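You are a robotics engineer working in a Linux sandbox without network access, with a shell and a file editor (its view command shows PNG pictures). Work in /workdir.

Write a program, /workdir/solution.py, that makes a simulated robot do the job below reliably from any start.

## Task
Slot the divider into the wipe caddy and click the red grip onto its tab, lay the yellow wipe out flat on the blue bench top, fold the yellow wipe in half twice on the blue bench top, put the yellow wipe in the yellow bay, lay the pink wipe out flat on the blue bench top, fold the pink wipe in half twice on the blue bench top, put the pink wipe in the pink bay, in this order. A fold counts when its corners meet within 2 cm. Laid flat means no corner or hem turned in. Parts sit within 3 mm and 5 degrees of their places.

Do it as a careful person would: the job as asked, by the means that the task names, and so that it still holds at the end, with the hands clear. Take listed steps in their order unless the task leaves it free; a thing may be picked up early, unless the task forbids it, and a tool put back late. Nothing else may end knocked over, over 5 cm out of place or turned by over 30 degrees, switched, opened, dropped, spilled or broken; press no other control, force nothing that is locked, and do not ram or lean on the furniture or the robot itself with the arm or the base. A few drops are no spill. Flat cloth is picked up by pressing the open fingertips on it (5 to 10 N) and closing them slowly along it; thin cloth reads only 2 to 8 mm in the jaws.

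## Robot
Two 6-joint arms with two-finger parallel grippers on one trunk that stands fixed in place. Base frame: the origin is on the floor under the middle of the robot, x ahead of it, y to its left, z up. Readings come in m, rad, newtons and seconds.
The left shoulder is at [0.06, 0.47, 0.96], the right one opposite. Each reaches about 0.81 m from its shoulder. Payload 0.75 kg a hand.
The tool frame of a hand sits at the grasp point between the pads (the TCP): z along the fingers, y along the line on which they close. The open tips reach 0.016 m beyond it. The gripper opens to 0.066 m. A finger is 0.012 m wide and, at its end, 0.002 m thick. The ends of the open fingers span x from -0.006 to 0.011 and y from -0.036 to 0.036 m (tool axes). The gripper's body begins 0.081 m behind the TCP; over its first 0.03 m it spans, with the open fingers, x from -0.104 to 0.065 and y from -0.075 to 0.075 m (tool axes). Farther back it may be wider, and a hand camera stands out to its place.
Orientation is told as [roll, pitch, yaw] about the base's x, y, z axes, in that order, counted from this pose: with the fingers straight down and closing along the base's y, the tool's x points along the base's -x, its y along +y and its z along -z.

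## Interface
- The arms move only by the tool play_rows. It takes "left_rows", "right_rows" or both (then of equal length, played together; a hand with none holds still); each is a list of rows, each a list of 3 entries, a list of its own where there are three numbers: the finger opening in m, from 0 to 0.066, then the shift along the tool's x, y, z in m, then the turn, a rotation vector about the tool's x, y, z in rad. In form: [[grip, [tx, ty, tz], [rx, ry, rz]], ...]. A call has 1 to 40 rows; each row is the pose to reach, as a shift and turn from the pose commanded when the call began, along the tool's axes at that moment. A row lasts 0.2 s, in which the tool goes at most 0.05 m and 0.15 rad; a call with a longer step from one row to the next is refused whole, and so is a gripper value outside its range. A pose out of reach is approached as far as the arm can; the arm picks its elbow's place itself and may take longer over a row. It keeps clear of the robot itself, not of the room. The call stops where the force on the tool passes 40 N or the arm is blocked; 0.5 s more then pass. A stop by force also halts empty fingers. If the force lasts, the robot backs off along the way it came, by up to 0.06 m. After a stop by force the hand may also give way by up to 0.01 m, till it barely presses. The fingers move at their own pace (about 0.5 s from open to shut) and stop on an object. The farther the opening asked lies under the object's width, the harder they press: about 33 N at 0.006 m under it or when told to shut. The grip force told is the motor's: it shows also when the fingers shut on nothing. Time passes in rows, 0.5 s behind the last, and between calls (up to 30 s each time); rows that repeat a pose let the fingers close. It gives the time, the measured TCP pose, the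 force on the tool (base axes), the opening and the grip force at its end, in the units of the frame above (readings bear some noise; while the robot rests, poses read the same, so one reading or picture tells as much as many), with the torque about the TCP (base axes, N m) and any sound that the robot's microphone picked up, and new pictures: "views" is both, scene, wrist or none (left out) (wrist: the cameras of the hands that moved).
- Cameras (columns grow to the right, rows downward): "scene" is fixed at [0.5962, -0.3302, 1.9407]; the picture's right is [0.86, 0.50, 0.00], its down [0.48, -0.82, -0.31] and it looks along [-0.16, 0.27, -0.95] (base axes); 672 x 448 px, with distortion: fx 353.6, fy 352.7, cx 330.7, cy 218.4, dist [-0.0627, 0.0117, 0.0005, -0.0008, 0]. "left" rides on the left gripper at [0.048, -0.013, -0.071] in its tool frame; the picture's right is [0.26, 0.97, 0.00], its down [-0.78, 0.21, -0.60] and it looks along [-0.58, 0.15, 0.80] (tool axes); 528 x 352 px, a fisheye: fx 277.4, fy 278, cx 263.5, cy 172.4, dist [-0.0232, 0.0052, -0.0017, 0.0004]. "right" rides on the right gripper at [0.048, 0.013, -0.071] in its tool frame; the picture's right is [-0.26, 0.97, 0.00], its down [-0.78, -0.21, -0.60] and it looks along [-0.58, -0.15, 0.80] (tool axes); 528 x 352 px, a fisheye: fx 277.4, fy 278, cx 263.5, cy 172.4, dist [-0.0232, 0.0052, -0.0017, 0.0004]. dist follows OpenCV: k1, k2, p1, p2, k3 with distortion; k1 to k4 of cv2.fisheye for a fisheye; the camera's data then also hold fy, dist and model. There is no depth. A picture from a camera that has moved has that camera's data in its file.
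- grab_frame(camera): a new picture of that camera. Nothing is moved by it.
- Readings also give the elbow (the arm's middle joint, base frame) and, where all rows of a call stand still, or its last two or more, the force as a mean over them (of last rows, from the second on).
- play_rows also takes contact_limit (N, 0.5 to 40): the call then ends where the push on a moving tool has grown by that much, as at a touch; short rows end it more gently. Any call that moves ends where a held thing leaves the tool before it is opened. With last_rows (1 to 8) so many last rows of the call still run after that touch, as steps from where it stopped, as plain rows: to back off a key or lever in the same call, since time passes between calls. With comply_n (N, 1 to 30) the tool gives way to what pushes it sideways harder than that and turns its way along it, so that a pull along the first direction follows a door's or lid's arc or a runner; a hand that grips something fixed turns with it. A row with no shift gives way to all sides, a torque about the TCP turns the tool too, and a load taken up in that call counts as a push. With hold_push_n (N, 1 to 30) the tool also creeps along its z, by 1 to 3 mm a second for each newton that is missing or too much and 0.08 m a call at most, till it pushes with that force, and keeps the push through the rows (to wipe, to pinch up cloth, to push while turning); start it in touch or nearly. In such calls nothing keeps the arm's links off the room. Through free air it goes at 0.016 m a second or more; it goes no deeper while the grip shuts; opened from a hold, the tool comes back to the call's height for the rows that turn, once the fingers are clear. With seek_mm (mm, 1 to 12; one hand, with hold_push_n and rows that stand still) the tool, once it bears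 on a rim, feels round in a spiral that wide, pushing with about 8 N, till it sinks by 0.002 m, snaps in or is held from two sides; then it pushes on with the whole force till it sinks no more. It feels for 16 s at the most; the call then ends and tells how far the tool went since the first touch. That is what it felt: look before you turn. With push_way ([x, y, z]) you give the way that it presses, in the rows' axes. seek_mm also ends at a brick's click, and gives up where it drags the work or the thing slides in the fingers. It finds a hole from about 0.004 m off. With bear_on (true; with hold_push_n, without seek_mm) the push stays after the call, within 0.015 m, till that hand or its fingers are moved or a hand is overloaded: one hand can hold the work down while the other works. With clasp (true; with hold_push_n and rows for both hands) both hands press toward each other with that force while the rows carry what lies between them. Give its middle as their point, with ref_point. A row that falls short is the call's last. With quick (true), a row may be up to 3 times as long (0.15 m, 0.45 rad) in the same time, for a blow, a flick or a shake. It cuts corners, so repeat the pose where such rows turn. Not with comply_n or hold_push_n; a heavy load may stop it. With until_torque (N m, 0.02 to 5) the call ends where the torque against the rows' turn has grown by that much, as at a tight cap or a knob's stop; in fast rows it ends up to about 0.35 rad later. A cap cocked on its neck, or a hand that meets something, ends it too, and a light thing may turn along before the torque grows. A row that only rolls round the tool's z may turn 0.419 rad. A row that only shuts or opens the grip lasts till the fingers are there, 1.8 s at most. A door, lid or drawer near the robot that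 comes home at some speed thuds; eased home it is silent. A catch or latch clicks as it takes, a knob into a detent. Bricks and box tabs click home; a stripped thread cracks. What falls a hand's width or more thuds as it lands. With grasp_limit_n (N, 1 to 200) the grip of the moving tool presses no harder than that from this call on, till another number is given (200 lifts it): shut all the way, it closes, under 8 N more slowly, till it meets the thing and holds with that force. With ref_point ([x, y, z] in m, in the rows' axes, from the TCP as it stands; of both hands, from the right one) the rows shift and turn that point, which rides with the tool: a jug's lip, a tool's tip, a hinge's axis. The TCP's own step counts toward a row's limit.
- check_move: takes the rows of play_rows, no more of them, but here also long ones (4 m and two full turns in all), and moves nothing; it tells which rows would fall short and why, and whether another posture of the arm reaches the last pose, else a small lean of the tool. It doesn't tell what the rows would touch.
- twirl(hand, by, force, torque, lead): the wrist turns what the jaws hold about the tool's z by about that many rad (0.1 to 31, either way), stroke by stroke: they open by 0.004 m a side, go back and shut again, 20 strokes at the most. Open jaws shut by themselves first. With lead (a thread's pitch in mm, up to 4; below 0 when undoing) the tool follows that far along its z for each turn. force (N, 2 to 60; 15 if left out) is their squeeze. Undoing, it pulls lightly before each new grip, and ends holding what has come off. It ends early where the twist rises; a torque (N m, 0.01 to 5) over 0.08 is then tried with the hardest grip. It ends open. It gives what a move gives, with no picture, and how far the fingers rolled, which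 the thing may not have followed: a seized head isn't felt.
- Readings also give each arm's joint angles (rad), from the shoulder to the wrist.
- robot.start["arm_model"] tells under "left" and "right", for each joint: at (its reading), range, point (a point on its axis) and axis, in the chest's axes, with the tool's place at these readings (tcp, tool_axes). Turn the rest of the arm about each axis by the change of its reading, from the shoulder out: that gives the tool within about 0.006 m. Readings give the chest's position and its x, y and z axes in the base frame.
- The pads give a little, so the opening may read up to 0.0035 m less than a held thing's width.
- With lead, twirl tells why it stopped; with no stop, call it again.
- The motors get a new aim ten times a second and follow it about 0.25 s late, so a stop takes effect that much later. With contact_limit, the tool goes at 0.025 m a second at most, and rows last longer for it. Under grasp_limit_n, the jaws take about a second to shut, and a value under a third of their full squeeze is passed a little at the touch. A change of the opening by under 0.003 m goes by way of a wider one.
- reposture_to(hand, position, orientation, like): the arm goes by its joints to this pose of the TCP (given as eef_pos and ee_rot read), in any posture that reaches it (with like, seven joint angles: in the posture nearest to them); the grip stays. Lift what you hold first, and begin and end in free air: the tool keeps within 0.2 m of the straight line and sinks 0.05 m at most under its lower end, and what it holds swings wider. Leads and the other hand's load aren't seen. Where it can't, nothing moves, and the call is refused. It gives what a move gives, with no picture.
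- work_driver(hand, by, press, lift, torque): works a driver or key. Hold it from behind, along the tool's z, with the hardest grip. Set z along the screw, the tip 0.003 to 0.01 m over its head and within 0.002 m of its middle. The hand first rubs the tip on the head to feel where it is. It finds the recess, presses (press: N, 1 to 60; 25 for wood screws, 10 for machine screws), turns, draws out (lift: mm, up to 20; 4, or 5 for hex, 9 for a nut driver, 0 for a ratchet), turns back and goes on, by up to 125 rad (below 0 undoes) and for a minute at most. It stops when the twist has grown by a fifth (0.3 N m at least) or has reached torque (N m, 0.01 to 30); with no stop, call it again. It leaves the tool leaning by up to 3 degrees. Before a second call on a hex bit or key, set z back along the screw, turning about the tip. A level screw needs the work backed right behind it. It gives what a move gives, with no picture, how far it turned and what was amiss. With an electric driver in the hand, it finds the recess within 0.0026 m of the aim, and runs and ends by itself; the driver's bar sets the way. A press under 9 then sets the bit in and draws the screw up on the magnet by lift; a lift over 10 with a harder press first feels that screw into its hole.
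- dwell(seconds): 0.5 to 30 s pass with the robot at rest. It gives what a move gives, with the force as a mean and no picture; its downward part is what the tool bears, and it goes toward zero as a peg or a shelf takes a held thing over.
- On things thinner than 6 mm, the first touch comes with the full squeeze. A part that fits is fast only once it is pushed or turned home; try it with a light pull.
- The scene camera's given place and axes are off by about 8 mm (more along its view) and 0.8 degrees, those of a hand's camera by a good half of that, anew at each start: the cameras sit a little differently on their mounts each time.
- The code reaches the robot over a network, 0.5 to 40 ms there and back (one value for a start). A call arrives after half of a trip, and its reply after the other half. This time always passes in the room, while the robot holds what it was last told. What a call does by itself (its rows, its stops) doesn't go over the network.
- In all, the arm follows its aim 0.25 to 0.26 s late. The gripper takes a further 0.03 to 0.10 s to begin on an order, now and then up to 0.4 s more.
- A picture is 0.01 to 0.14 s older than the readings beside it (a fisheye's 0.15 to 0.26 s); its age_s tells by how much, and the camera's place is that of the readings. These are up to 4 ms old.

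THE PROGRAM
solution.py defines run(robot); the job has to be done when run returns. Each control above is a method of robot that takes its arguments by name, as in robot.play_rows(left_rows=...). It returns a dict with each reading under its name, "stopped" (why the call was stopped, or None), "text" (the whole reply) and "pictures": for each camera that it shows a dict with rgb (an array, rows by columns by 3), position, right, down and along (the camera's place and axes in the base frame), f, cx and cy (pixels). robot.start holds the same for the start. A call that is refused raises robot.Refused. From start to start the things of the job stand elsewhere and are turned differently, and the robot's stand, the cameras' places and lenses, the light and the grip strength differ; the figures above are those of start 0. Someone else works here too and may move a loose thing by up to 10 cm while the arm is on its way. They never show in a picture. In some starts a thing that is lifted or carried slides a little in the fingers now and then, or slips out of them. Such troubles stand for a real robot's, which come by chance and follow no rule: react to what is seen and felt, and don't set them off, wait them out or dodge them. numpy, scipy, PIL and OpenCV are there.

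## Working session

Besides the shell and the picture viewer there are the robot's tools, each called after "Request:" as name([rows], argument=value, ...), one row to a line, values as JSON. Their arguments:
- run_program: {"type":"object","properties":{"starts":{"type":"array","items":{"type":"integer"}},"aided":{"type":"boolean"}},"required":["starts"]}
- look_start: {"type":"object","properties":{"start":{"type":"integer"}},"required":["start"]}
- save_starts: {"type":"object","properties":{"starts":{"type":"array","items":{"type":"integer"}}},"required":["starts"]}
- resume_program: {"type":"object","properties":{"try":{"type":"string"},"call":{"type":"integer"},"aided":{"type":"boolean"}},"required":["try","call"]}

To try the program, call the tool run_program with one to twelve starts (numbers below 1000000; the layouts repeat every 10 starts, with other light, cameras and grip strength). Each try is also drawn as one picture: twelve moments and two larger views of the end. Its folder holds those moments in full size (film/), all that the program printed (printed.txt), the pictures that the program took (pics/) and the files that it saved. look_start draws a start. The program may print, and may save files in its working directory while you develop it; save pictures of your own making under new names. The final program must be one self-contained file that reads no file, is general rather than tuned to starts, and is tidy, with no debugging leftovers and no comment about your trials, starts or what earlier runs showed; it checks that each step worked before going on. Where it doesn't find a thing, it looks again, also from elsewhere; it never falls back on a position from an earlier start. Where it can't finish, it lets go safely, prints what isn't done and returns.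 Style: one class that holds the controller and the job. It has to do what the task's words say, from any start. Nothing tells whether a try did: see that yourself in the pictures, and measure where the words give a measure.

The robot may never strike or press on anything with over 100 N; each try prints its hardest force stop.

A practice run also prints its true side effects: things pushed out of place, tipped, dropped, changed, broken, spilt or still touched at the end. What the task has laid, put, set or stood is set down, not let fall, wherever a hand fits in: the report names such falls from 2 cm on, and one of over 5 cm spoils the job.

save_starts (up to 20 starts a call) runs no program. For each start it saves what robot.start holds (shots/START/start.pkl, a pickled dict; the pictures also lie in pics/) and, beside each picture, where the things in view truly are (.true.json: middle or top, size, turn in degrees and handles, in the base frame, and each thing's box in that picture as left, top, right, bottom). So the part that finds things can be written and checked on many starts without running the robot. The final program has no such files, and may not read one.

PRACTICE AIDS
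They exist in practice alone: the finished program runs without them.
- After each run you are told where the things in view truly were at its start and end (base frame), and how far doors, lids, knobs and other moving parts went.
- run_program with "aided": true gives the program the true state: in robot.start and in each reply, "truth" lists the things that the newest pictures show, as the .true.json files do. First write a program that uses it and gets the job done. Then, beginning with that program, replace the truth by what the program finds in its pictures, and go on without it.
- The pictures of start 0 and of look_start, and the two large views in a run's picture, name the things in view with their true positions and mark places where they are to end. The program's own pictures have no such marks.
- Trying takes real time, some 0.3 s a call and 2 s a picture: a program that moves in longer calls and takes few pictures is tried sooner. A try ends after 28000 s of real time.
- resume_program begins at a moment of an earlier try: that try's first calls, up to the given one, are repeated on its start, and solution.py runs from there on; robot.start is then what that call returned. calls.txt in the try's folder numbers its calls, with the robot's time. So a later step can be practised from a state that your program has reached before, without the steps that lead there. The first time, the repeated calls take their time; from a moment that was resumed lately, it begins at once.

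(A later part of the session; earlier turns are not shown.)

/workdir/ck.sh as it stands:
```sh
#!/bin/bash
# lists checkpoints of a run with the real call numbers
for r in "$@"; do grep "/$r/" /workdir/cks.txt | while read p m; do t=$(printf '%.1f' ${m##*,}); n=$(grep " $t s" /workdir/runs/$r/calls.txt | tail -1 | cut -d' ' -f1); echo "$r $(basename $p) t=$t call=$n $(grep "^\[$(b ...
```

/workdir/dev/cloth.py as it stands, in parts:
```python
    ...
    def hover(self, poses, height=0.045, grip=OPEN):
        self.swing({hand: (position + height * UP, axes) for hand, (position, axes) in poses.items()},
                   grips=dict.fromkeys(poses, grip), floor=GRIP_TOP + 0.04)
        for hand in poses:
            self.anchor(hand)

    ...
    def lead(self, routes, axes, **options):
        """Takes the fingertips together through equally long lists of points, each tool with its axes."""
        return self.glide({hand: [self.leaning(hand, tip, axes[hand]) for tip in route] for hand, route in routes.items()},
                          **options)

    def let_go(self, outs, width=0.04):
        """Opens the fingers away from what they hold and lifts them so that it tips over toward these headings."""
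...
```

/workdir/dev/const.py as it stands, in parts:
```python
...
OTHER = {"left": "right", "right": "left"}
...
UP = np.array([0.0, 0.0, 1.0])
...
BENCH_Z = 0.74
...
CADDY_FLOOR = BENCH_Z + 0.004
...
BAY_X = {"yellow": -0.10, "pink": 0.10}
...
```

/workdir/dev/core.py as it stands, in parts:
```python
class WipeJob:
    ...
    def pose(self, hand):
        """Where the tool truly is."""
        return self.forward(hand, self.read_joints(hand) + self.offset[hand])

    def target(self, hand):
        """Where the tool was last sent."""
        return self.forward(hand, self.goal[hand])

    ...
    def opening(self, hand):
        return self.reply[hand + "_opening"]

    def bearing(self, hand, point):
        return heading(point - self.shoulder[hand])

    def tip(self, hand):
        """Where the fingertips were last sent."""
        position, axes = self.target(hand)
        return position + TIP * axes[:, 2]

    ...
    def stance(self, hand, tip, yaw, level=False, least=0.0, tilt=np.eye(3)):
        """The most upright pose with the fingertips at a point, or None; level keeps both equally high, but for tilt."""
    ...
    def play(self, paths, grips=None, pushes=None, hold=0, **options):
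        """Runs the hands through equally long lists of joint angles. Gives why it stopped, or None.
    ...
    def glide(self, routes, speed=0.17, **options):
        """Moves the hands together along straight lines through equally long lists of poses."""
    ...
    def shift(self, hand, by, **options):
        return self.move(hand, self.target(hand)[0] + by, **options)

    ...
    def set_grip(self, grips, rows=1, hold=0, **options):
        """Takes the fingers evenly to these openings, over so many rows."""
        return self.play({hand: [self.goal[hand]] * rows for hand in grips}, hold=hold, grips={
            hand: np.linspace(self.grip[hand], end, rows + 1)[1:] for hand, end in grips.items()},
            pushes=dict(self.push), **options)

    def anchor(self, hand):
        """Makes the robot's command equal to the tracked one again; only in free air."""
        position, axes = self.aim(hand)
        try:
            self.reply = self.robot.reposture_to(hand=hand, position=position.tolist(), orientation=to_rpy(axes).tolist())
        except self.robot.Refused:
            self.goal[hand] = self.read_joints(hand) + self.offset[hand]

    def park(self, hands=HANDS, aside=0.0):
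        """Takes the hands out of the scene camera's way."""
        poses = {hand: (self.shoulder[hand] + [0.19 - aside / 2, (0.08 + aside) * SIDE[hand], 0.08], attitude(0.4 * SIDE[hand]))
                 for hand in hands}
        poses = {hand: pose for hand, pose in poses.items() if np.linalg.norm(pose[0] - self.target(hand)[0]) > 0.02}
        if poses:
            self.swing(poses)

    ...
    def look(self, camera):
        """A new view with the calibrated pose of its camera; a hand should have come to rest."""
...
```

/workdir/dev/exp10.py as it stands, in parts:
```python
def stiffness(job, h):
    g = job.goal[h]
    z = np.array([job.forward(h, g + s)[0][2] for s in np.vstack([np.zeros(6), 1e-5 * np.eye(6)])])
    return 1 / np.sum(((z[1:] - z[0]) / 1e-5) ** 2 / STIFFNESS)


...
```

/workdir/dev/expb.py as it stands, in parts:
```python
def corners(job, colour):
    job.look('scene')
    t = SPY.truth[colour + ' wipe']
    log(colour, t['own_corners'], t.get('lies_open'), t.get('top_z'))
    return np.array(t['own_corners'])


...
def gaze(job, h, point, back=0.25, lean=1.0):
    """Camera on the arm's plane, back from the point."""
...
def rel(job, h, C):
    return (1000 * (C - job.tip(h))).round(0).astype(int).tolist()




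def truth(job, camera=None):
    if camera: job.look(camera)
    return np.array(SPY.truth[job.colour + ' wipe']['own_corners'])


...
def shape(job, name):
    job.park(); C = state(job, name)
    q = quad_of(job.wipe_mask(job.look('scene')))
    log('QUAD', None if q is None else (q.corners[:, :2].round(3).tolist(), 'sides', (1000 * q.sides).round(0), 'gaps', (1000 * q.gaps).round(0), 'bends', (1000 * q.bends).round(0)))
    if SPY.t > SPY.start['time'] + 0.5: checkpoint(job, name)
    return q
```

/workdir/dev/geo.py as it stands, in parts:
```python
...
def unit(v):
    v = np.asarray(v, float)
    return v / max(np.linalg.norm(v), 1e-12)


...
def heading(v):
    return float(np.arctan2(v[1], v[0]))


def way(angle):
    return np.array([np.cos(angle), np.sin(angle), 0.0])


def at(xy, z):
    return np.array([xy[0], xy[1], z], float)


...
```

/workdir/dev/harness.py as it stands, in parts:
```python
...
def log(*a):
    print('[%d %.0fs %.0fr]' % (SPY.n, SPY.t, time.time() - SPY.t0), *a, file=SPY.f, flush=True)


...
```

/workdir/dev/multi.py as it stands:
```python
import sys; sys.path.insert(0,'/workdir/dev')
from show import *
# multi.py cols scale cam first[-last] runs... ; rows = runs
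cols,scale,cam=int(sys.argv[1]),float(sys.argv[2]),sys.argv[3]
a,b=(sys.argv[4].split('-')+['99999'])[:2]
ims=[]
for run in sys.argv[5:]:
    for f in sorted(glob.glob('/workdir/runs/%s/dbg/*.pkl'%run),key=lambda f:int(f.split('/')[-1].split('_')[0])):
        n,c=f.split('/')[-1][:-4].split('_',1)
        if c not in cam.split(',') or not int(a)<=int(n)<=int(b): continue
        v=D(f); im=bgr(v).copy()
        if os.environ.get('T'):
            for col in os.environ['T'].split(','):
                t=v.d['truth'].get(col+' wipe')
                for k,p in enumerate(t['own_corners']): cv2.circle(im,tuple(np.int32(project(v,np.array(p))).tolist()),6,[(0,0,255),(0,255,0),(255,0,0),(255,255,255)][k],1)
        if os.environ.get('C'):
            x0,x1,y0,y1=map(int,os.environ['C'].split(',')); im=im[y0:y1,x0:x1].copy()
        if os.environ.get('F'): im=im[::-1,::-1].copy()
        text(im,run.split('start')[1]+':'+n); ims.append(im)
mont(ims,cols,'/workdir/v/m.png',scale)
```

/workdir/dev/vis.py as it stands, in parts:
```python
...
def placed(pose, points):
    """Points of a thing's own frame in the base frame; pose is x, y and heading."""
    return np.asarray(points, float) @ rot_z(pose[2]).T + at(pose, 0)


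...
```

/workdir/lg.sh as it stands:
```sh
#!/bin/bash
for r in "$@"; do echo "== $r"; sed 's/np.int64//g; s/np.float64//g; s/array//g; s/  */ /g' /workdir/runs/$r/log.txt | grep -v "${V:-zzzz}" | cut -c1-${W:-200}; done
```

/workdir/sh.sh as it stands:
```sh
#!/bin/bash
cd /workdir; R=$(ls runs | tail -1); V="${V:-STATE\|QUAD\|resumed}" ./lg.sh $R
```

Request:
resume_program(try="039_start7", call=228, aided=true)

```text
start 7: the program ran to its end; ended at 362 s after 20 calls; force stops 0; side effects: wp yellow is still touched; picture: runs/043_start7/film.png
truly, at the start (base frame, m): divider middle [0.628, -0.429, 0.779], turned 9.0 degrees; red grip middle [0.444, -0.522, 0.751], turned 74.0 degrees; yellow wipe middle [0.341, 0.409, 0.764], its own corners [[0.316, 0.518, 0.745], [0.33, 0.421, 0.745], [0.439, 0.32, 0.774], [0.283, 0.446, 0.745]], 21% lying open; blue bench top top [0.51, 0.05, 0.74], turned -90.0 degrees; yellow bay top [0.355, -0.25, 0.744], turned -90.0 degrees; pink wipe middle [0.558, 0.413, 0.764], its own corners [[0.588, 0.489, 0.741], [0.534, 0.406, 0.741], [0.537, 0.286, 0.741], [0.667, 0.435, 0.759]], 24% lying open; pink bay top [0.555, -0.25, 0.744], turned -90.0 degrees; white wash tray middle [0.35, 0.426, 0.752], turned -85.0 degrees; black wash tray middle [0.67, 0.303, 0.752], turned -83.0 degrees
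truly, at the end (base frame, m): divider middle [0.628, -0.429, 0.779], turned 9.0 degrees; red grip middle [0.444, -0.522, 0.751], turned 74.0 degrees; yellow wipe middle [0.435, 0.024, 0.747], its own corners [[0.323, -0.043, 0.778], [0.321, -0.041, 0.766], [0.578, -0.043, 0.741], [0.578, -0.036, 0.743]], 46% lying open; blue bench top top [0.51, 0.05, 0.74], turned -90.0 degrees; yellow bay top [0.357, -0.252, 0.744], turned -91.0 degrees; pink wipe middle [0.558, 0.413, 0.764], its own corners [[0.588, 0.489, 0.741], [0.534, 0.406, 0.741], [0.537, 0.286, 0.741], [0.667, 0.435, 0.759]], 24% lying open; pink bay top [0.557, -0.255, 0.744], turned -91.0 degrees; wipe caddy middle [0.457, -0.254, 0.76], turned -91.0 degrees; white wash tray middle [0.35, 0.426, 0.752], turned -85.0 degrees; black wash tray middle [0.67, 0.303, 0.752], turned -83.0 degrees
```

```bash
cd /workdir && ./sh.sh; R=$(ls runs | tail -2); C=130,400,60,260 F=1 T=yellow python3 dev/multi.py 6 0.85 left,right 243 $R
```

```text
== 043_start7
[236 354s 9r] corner left 1 -1 truth ((0), ([ 20., -131., 16.]))
[237 354s 10r] corner right 2 1 truth ((1), ([9., 8., 1.]))
[240 357s 16r] down left (0.028, 0.009, 0.0024, 0.38, 1) [-0.2 -0.2 1. ] F 6.1 [-3.2, 9.0, 13.5]
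[241 357s 17r] down right (0.028, 0.009, 0.0024, 0.38, 1) [-1.5 -1.5 2.9] F 4.6 [-9.5, -17.2, 21.1]
[243 360s 25r] left 0.0133 [-0.7 -4. 0.9] [-5.2, 4.3, 10.1]
[244 360s 26r] right 0.0139 [-1.2 4.8 3.3] [-6.5, -4.7, 10.6]
[246 361s 32r] left 0.0029 [-3.9 -5.8 1.8] [-5.1, 4.0, 11.0]
[247 361s 33r] right 0.0026 [-4.7 6.1 3.2] [-6.9, -5.2, 10.5]
[249 362s 40r] pinched left 0.0026 [[10, -106, 7], [8, -104, -5]]
[250 362s 41r] pinched right 0.0024 [[3, -8, 7], [1, -6, -5]]
```

View /workdir/v/m.png

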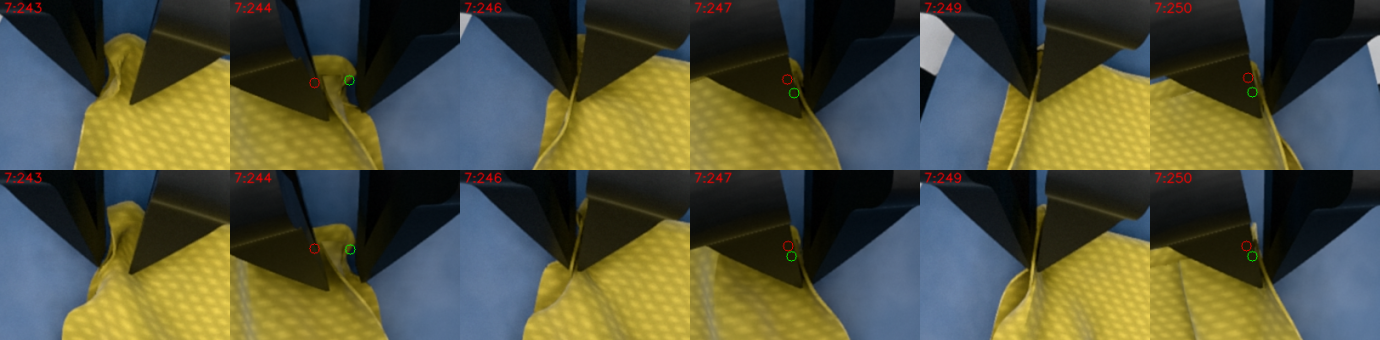

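```bash
cd /workdir && cat >> dev/exp10.py <<'EOF'


def ridge(job, T, width=0.045, push=7.0, pics=True, rows=6):
    """T: hand -> (point, yaw, lean)"""
    poses = {h: job.stance(h, at(p, BENCH_Z + 0.0015), yaw, True, lean) for h, (p, yaw, lean) in T.items()}
    job.hover(poses, grip=width)
    job.glide({h: [(p + 0.03 * UP, a), (p, a)] for h, (p, a) in poses.items()}, speed=0.06, pushes=dict.fromkeys(T, 2.0), hold=1)
    F = {h: push - stiffness(job, h) * (job.pose(h)[0][2] - poses[h][0][2]) for h in T}
    job.play({h: [job.goal[h]] for h in T}, pushes=F)
    for h in T: log('down', h, (1000 * (job.pose(h)[0] - poses[h][0])).round(1), 'lean %.2f' % np.arccos(-poses[h][1][2, 2]))
    job.set_grip(dict.fromkeys(T, 0.0), rows=rows, hold=1)
    for h in T: log('shut', job.opening(h), (1000 * (job.pose(h)[0] - poses[h][0])).round(1)); job.look(h)
    return {h: p[1] for h, p in poses.items()}


def towel(job, q, h='left', **k):
    c = q.corners.mean(0); along = heading(q.corners[2:].mean(0) - q.corners[:2].mean(0))
    axes = ridge(job, {h: (c, along - np.pi / 2, 0.0)}, **k)
    P = at([0.38, 0.20], BENCH_Z); d = -way(along)
    job.lead({h: [at(c, BENCH_Z + 0.18), P + 0.18 * UP - 0.03 * d]}, axes, speed=0.1, hold=3)
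    job.look(h); gaze(job, OTHER[h], job.tip(h) - 0.08 * UP, 0.27, 1.1); job.park([OTHER[h]])
    log('hang', job.opening(h), rel(job, h, truth(job, 'scene')))
    job.lead({h: [P + a * d + z * UP for a, z in ((0.0, 0.15), (0.04, 0.12), (0.13, 0.04), (0.15, 0.008))]}, axes, speed=0.1, hold=1)
    job.look(h); log('laid', rel(job, h, truth(job)))
    job.let_go({h: heading(d)}); job.anchor(h); job.look(h)
    shape(job, 'pack')
EOF
./build.sh core.py cloth.py parts.py harness.py expb.py expp.py exp10.py
echo "towel(job, q)" > cmd.txt
```

```text
(no output)
```

Request:
resume_program(try="039_start7", call=215, aided=true)

```text
start 7: the program ran to its end; ended at 364 s after 24 calls; force stops 0; side effects: none; picture: runs/044_start7/film.png
truly, at the start (base frame, m): divider middle [0.628, -0.429, 0.779], turned 9.0 degrees; red grip middle [0.444, -0.522, 0.751], turned 74.0 degrees; yellow wipe middle [0.341, 0.409, 0.764], its own corners [[0.316, 0.518, 0.745], [0.33, 0.421, 0.745], [0.439, 0.32, 0.774], [0.283, 0.446, 0.745]], 21% lying open; blue bench top top [0.51, 0.05, 0.74], turned -90.0 degrees; yellow bay top [0.355, -0.25, 0.744], turned -90.0 degrees; pink wipe middle [0.558, 0.413, 0.764], its own corners [[0.588, 0.489, 0.741], [0.534, 0.406, 0.741], [0.537, 0.286, 0.741], [0.667, 0.435, 0.759]], 24% lying open; pink bay top [0.555, -0.25, 0.744], turned -90.0 degrees; white wash tray middle [0.35, 0.426, 0.752], turned -85.0 degrees; black wash tray middle [0.67, 0.303, 0.752], turned -83.0 degrees
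truly, at the end (base frame, m): divider middle [0.628, -0.429, 0.779], turned 9.0 degrees; red grip middle [0.444, -0.522, 0.751], turned 74.0 degrees; yellow wipe middle [0.396, 0.091, 0.747], its own corners [[0.475, 0.134, 0.741], [0.466, 0.144, 0.75], [0.47, 0.162, 0.757], [0.458, 0.165, 0.749]], 26% lying open; blue bench top top [0.51, 0.05, 0.74], turned -90.0 degrees; yellow bay top [0.357, -0.252, 0.744], turned -91.0 degrees; pink wipe middle [0.558, 0.413, 0.764], its own corners [[0.588, 0.489, 0.741], [0.534, 0.406, 0.741], [0.537, 0.286, 0.741], [0.667, 0.435, 0.759]], 24% lying open; pink bay top [0.557, -0.255, 0.744], turned -91.0 degrees; white wash tray middle [0.35, 0.426, 0.752], turned -85.0 degrees
```

```bash
cd /workdir && V=resumed ./sh.sh; R=$(ls runs | tail -1); F=1 T=yellow python3 dev/multi.py 3 0.8 left,right 0 $R
```

```text
== 044_start7
[218 321s 1r] STATE turned [[0.503, -0.108, 0.756], [0.513, -0.107, 0.741], [0.507, 0.17, 0.741], [0.5, 0.17, 0.743]] open 0.5 top 0.756 sides [0.278 0.018 0.277 0.007]
[219 321s 2r] QUAD ([[0.367, -0.125], [0.513, -0.114], [0.496, 0.173], [0.353, 0.172]], 'sides', ([147., 287., 143., 297.]), 'gaps', ([6., 9., 6., 5.]), 'bends', ([1., 3., 1., 3.]))
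[223 330s 10r] down left [-3.1 -1.6 -0.9] lean 0.00
[224 332s 18r] shut 0.0027 [-2.3 -2.3 -1. ]
[231 350s 70r] hang 0.0026 [[80, -14, -118], [72, 7, -122], [69, 28, -123], [61, 36, -123]]
[233 354s 84r] laid [[87, 86, -7], [78, 96, 2], [81, 114, 10], [68, 117, 4]]
[235 356s 90r] opened [[86, 104, -7], [78, 116, 2], [81, 134, 8], [69, 137, 1]]
[240 364s 102r] STATE pack [[0.475, 0.134, 0.741], [0.466, 0.144, 0.75], [0.47, 0.162, 0.757], [0.458, 0.165, 0.749]] open 0.26 top 0.77 sides [0.036 0.016 0.02 0.015]
[241 364s 103r] QUAD ([[0.319, 0.035], [0.459, 0.022], [0.472, 0.166], [0.322, 0.167]], 'sides', ([141., 144., 150., 133.]), 'gaps', ([ 1., 5., 10., 1.]), 'bends', ([4., 3., 2., 2.]))
[241 364s 103r] CHECKPOINT pack
```

View /workdir/v/m.png

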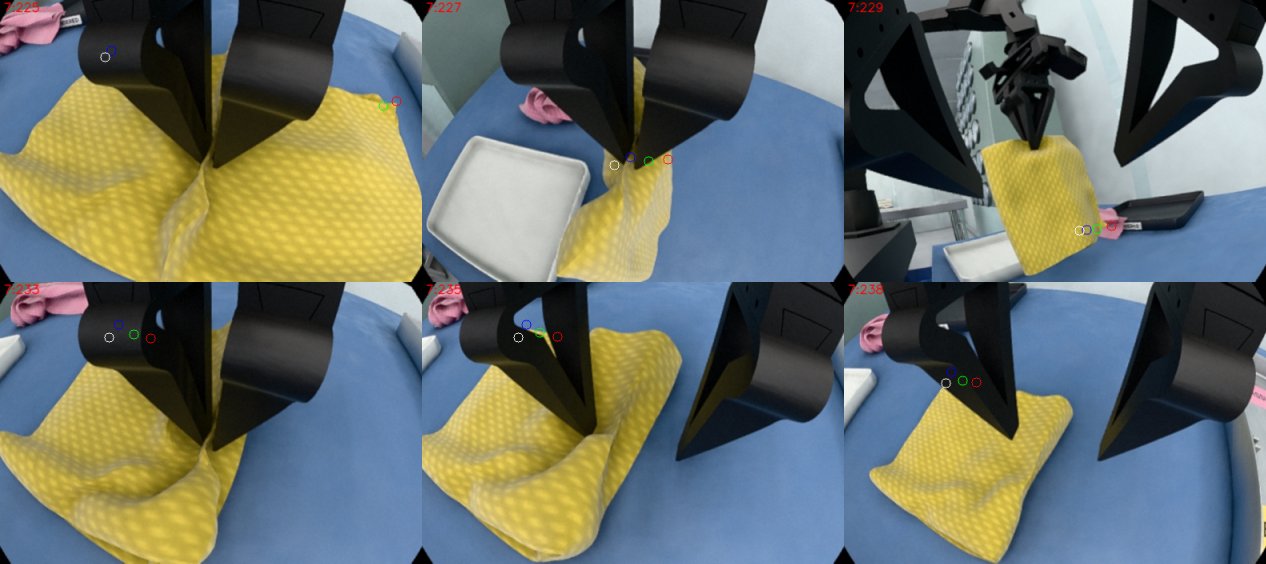

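```bash
cd /workdir && cat >> dev/exp10.py <<'EOF'


def towel(job, q, h='left', run=((0.0, 0.15), (0.04, 0.105), (0.10, 0.10), (0.19, 0.04), (0.22, 0.008)), y0=0.24, **k):
    c = q.corners.mean(0); along = heading(q.corners[2:].mean(0) - q.corners[:2].mean(0))
    axes = ridge(job, {h: (c, along - np.pi / 2, 0.0)}, **k)
    P = at([0.38, y0], BENCH_Z); d = -way(along)
    job.lead({h: [at(c, BENCH_Z + 0.18), P + 0.18 * UP]}, axes, speed=0.1, hold=3)
    log('hang', job.opening(h), rel(job, h, truth(job, h)))
    for a, z in run:
        job.lead({h: [P + a * d + z * UP]}, axes, speed=0.1)
        log((a, z), rel(job, h, truth(job, h)))
    job.let_go({h: heading(d)}); job.anchor(h); job.look(h)
    shape(job, 'pack')
EOF
./build.sh core.py cloth.py parts.py harness.py expb.py expp.py exp10.py
echo "towel(job, q)" > cmd.txt
```

```text
(no output)
```

Request:
resume_program(try="039_start7", call=215, aided=true)

```text
start 7: the program ran to its end; ended at 359 s after 28 calls; force stops 0; side effects: none; picture: runs/045_start7/film.png
truly, at the start (base frame, m): divider middle [0.628, -0.429, 0.779], turned 9.0 degrees; red grip middle [0.444, -0.522, 0.751], turned 74.0 degrees; yellow wipe middle [0.341, 0.409, 0.764], its own corners [[0.316, 0.518, 0.745], [0.33, 0.421, 0.745], [0.439, 0.32, 0.774], [0.283, 0.446, 0.745]], 21% lying open; blue bench top top [0.51, 0.05, 0.74], turned -90.0 degrees; yellow bay top [0.355, -0.25, 0.744], turned -90.0 degrees; pink wipe middle [0.558, 0.413, 0.764], its own corners [[0.588, 0.489, 0.741], [0.534, 0.406, 0.741], [0.537, 0.286, 0.741], [0.667, 0.435, 0.759]], 24% lying open; pink bay top [0.555, -0.25, 0.744], turned -90.0 degrees; white wash tray middle [0.35, 0.426, 0.752], turned -85.0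 degrees; black wash tray middle [0.67, 0.303, 0.752], turned -83.0 degrees
truly, at the end (base frame, m): divider middle [0.628, -0.429, 0.779], turned 9.0 degrees; red grip middle [0.444, -0.522, 0.751], turned 74.0 degrees; yellow wipe middle [0.397, 0.07, 0.745], its own corners [[0.466, 0.125, 0.741], [0.457, 0.143, 0.747], [0.469, 0.145, 0.753], [0.457, 0.147, 0.751]], 27% lying open; blue bench top top [0.51, 0.05, 0.74], turned -90.0 degrees; yellow bay top [0.357, -0.252, 0.744], turned -91.0 degrees; pink wipe middle [0.558, 0.413, 0.764], its own corners [[0.588, 0.489, 0.741], [0.534, 0.406, 0.741], [0.537, 0.286, 0.741], [0.667, 0.435, 0.759]], 24% lying open; pink bay top [0.557, -0.255, 0.744], turned -91.0 degrees; white wash tray middle [0.35, 0.426, 0.752], turned -85.0 degrees
```

```bash
cd /workdir && V=resumed ./sh.sh; R=$(ls runs | tail -1); F=1 T=yellow python3 dev/multi.py 5 0.5 left,right 0 $R
```

```text
== 045_start7
[218 321s 1r] STATE turned [[0.503, -0.108, 0.756], [0.513, -0.107, 0.741], [0.507, 0.17, 0.741], [0.5, 0.17, 0.743]] open 0.5 top 0.756 sides [0.278 0.018 0.277 0.007]
[219 321s 2r] QUAD ([[0.367, -0.125], [0.513, -0.114], [0.496, 0.172], [0.353, 0.173]], 'sides', ([146., 287., 143., 298.]), 'gaps', ([6., 9., 6., 5.]), 'bends', ([1., 3., 2., 3.]))
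[223 330s 11r] down left [-1.8 -0.7 -0.9] lean 0.00
[224 337s 28r] shut 0.0066 [-1.8 -1.6 -1. ]
[227 342s 43r] hang 0.0022 [[56, -12, -139], [65, 12, -141], [66, 28, -140], [54, 26, -136]]
[229 344s 46r] (0.0, 0.15) [[57, -16, -136], [66, 8, -139], [68, 24, -138], [52, 29, -134]]
[231 345s 51r] (0.04, 0.105) [[62, 16, -104], [54, 37, -104], [66, 62, -104], [61, 64, -104]]
[233 346s 55r] (0.1, 0.1) [[69, 43, -99], [55, 70, -99], [78, 82, -99], [66, 84, -96]]
[235 348s 62r] (0.19, 0.04) [[76, 100, -39], [68, 121, -34], [81, 122, -28], [68, 125, -30]]
[237 349s 67r] (0.22, 0.008) [[77, 112, -7], [68, 130, 0], [81, 131, 5], [68, 134, 3]]
[239 351s 72r] opened [[74, 125, -7], [65, 143, -1], [77, 144, 5], [65, 147, 3]]
[244 359s 82r] STATE pack [[0.466, 0.125, 0.741], [0.457, 0.143, 0.747], [0.469, 0.145, 0.753], [0.457, 0.147, 0.751]] open 0.27 top 0.764 sides [0.026 0.021 0.014 0.012]
[245 359s 83r] QUAD ([[0.326, -0.005], [0.467, -0.003], [0.464, 0.151], [0.315, 0.14]], 'sides', ([141., 154., 149., 145.]), 'gaps', ([5., 6., 7., 5.]), 'bends', ([2., 2., 3., 2.]))
[245 359s 83r] CHECKPOINT pack
```

View /workdir/v/m.png

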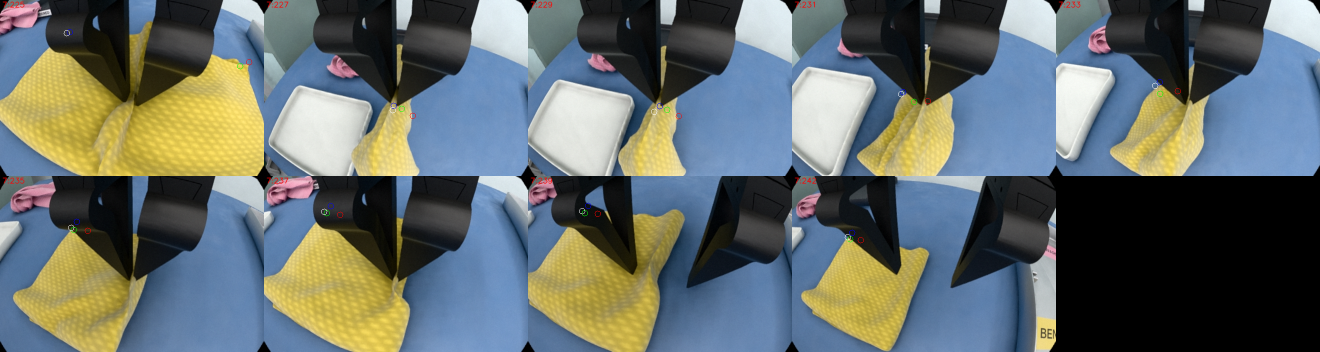

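```bash
cd /workdir && cat >> dev/exp10.py <<'EOF'


def pat(job, h, k, inset=0.004, push=5.0, hold=1):
    C = truth(job, 'scene'); p = at(C[k] + inset * unit((C.mean(0) - C[k]) * [1, 1, 0]), BENCH_Z + 0.002)
    pose = job.stance(h, p, job.bearing(h, p))
    if np.linalg.norm(job.target(h)[0] - pose[0]) > 0.07: job.hover({h: pose}, grip=0.0)
    job.glide({h: [(pose[0] + 0.03 * UP, pose[1]), pose]}, speed=0.06, pushes={h: push}, hold=hold)
    a = truth(job, h)[k]
    job.shift(h, 0.04 * UP, hold=2)
    log('pat', k, inset, C[k], a, truth(job, h)[k])
EOF
./build.sh core.py cloth.py parts.py harness.py expb.py expp.py exp10.py
cat > cmd.txt <<'EOF'
pat(job, 'left', 3, 0.012); pat(job, 'left', 3, 0.002); pat(job, 'left', 3, 0.002, hold=20); job.robot.dwell(seconds=10); log(truth(job, 'left')); pat(job, 'left', 2, 0.004)
q = shape(job, 'patted')
EOF
```

```text
(no output)
```

Request:
resume_program(try="025_start7", call=186, aided=true)

```text
start 7: the program ran to its end; ended at 334 s after 31 calls; force stops 0; side effects: none; picture: runs/046_start7/film.png
truly, at the start (base frame, m): divider middle [0.628, -0.429, 0.779], turned 9.0 degrees; red grip middle [0.444, -0.522, 0.751], turned 74.0 degrees; yellow wipe middle [0.341, 0.409, 0.764], its own corners [[0.316, 0.518, 0.745], [0.33, 0.421, 0.745], [0.439, 0.32, 0.774], [0.283, 0.446, 0.745]], 21% lying open; blue bench top top [0.51, 0.05, 0.74], turned -90.0 degrees; yellow bay top [0.355, -0.25, 0.744], turned -90.0 degrees; pink wipe middle [0.558, 0.413, 0.764], its own corners [[0.588, 0.489, 0.741], [0.534, 0.406, 0.741], [0.537, 0.286, 0.741], [0.667, 0.435, 0.759]], 24% lying open; pink bay top [0.555, -0.25, 0.744], turned -90.0 degrees; white wash tray middle [0.35, 0.426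, 0.752], turned -85.0 degrees; black wash tray middle [0.67, 0.303, 0.752], turned -83.0 degrees
truly, at the end (base frame, m): divider middle [0.628, -0.429, 0.779], turned 9.0 degrees; red grip middle [0.444, -0.522, 0.751], turned 74.0 degrees; yellow wipe middle [0.424, 0.016, 0.741], its own corners [[0.28, -0.127, 0.741], [0.565, -0.125, 0.741], [0.574, 0.156, 0.743], [0.279, 0.161, 0.75]], 100% lying open; blue bench top top [0.51, 0.05, 0.74], turned -90.0 degrees; yellow bay top [0.357, -0.252, 0.744], turned -91.0 degrees; pink wipe middle [0.558, 0.413, 0.764], its own corners [[0.588, 0.489, 0.741], [0.534, 0.406, 0.741], [0.537, 0.286, 0.741], [0.667, 0.435, 0.759]], 24% lying open; pink bay top [0.557, -0.255, 0.744], turned -91.0 degrees; white wash tray middle [0.35, 0.426, 0.752], turned -85.0 degrees
```

```bash
cd /workdir && V=resumed ./sh.sh; R=$(ls runs | tail -1); C=100,430,20,280 F=1 T=yellow python3 dev/multi.py 5 0.8 left,right 0 $R
```

```text
== 046_start7
[187 289s 1r] STATE turned [[0.28, -0.127, 0.741], [0.565, -0.125, 0.741], [0.573, 0.155, 0.746], [0.283, 0.158, 0.755]] open 1.0 top 0.755 sides [0.285 0.285 0.28 0.29 ]
[188 289s 1r] QUAD ([[0.274, -0.132], [0.566, -0.131], [0.564, 0.16], [0.274, 0.16]], 'sides', ([292., 291., 290., 293.]), 'gaps', ([9., 9., 6., 5.]), 'bends', ([3., 2., 2., 2.]))
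[195 299s 14r] pat 3 0.012 [0.283 0.158 0.755] [0.279 0.162 0.741] [0.28 0.16 0.751]
[200 303s 21r] pat 3 0.002 [0.28 0.16 0.751] [0.278 0.162 0.74 ] [0.279 0.161 0.751]
[205 310s 36r] pat 3 0.002 [0.279 0.161 0.751] [0.278 0.162 0.74 ] [0.279 0.161 0.75 ]
[207 320s 46r] [[ 0.28 -0.127 0.741]
 [ 0.565 -0.125 0.741]
 [ 0.573 0.155 0.746]
 [ 0.279 0.161 0.75 ]]
[214 329s 59r] pat 2 0.004 [0.573 0.155 0.746] [0.575 0.155 0.74 ] [0.574 0.156 0.743]
[216 334s 63r] STATE patted [[0.28, -0.127, 0.741], [0.565, -0.125, 0.741], [0.574, 0.156, 0.743], [0.279, 0.161, 0.75]] open 1.0 top 0.75 sides [0.288 0.285 0.281 0.295]
[217 334s 64r] QUAD ([[0.274, -0.132], [0.566, -0.131], [0.564, 0.159], [0.274, 0.161]], 'sides', ([292., 290., 290., 293.]), 'gaps', ([9., 8., 5., 3.]), 'bends', ([3., 2., 3., 2.]))
[217 334s 64r] CHECKPOINT patted
```

View /workdir/v/m.png

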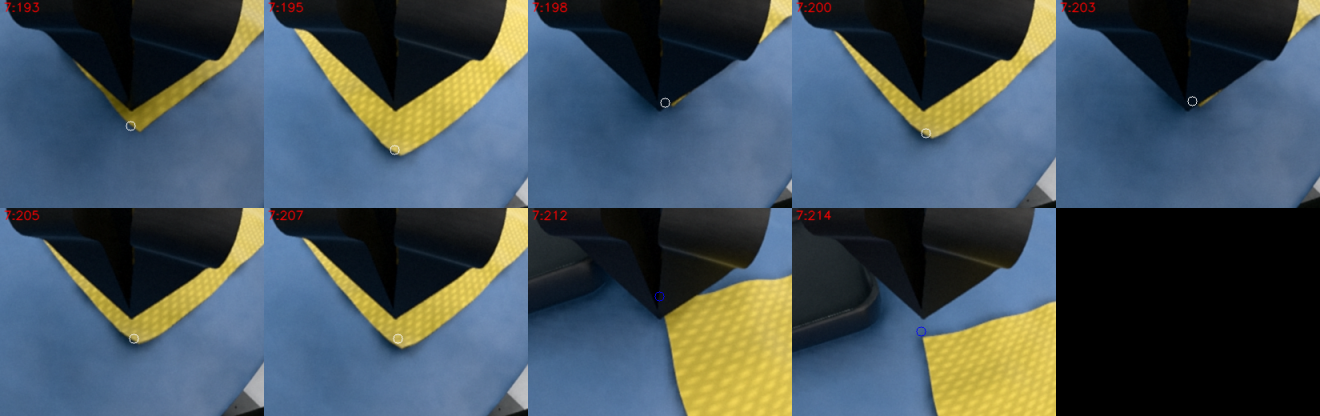

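```bash
cd /workdir && ./ck.sh 045_start7 && cat >> dev/exp10.py <<'EOF'


def pairs(C):
    d = C[:, None] - C
    return 'xy %.0f 3d %.0f' % (1000 * np.linalg.norm(d[..., :2], axis=2).max(), 1000 * np.linalg.norm(d, axis=2).max())


def stow(job, q, off=(0, 0), turn90=False, width=0.055, push=7.0, spread=3.0):
    h = 'right'
    c = q.corners.mean(0) + [off[0], off[1], 0]; along = heading(q.corners[2:].mean(0) - q.corners[:2].mean(0))
    log('before', pairs(truth(job)))
    yaw = along - np.pi / 2 * turn90
    axes = ridge(job, {h: (c, yaw, 0.0)}, width=width, push=push)
    job.lead({h: [at(c, BENCH_Z + 0.12)]}, axes, speed=0.08, hold=2)
    C = truth(job, h); log('hang', job.opening(h), rel(job, h, C), pairs(C))
    gaze(job, 'left', job.tip(h) - 0.04 * UP, 0.27, 1.1); job.park(['left'])
    bay = placed(job.caddy, [BAY_X[job.colour] + off[0], off[1], CADDY_FLOOR + 0.003])
    pose = job.stance(h, bay, job.caddy[2] + np.pi / 2 * (not turn90), True)
    job.glide({h: [(pose[0] + 0.12 * UP, pose[1])]}, speed=0.1); job.anchor(h); job.look(h)
    job.glide({h: [pose]}, speed=0.06, pushes={h: spread}, hold=1)
    C = truth(job, h); log('set', job.opening(h), rel(job, h, C), pairs(C))
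    job.set_grip({h: width + 0.004}, rows=5, hold=1)
    C = truth(job, h); log('open', job.opening(h), rel(job, h, C), pairs(C))
    job.shift(h, 0.07 * UP, hold=2)
    C = truth(job, h); log('free', rel(job, h, C), pairs(C))
    shape(job, 'stowed')
EOF
./build.sh core.py cloth.py parts.py harness.py expb.py expp.py exp10.py
echo "stow(job, q)" > cmd.txt
```

```text
045_start7 ck_245.pkl t=359.3 call=241  pack
```

```bash
cd /workdir; ls; ls dev; cat build.sh; cat cmd.txt; wc -l dev/*.py
```

```text
build.sh
ck.sh
cks.txt
cmd.txt
dev
lg.sh
mont.py
pics
resume.txt
runs
sh.sh
shots
solution.py
start0
v
base.py
cloth.py
cloth_old.py
const.py
core.py
exp1.py
exp10.py
exp2.py
exp3.py
exp4.py
exp5.py
exp6.py
exp7.py
exp8.py
exp9.py
expb.py
expf.py
expp.py
geo.py
harness.py
multi.py
off.py
parts.py
pl.py
pvis.py
shape.py
sheet.py
show.py
spread_old.py
t_cam.py
t_err.py
t_err2.py
t_err3.py
t_err4.py
t_finger.py
t_k.py
t_lag.py
tools.py
vis.py
#!/bin/bash
cd /workdir/dev; cat const.py geo.py vis.py shape.py pvis.py "$@" > ../solution.py; python3 -c "import ast;ast.parse(open('/workdir/solution.py').read())"
stow(job, q)
    31 dev/base.py
   141 dev/cloth.py
    73 dev/cloth_old.py
    73 dev/const.py
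   393 dev/core.py
    56 dev/exp1.py
   123 dev/exp10.py
    50 dev/exp2.py
    25 dev/exp3.py
    34 dev/exp4.py
    25 dev/exp5.py
     9 dev/exp6.py
     8 dev/exp7.py
    38 dev/exp8.py
    31 dev/exp9.py
   118 dev/expb.py
    62 dev/expf.py
    21 dev/expp.py
   109 dev/geo.py
    93 dev/harness.py
    20 dev/multi.py
     6 dev/off.py
   135 dev/parts.py
     7 dev/pl.py
    73 dev/pvis.py
    49 dev/shape.py
    23 dev/sheet.py
    32 dev/show.py
   156 dev/spread_old.py
    38 dev/t_cam.py
    12 dev/t_err.py
    28 dev/t_err2.py
    20 dev/t_err3.py
    27 dev/t_err4.py
    39 dev/t_finger.py
    17 dev/t_k.py
    20 dev/t_lag.py
    18 dev/tools.py
   295 dev/vis.py
  2528 total
```

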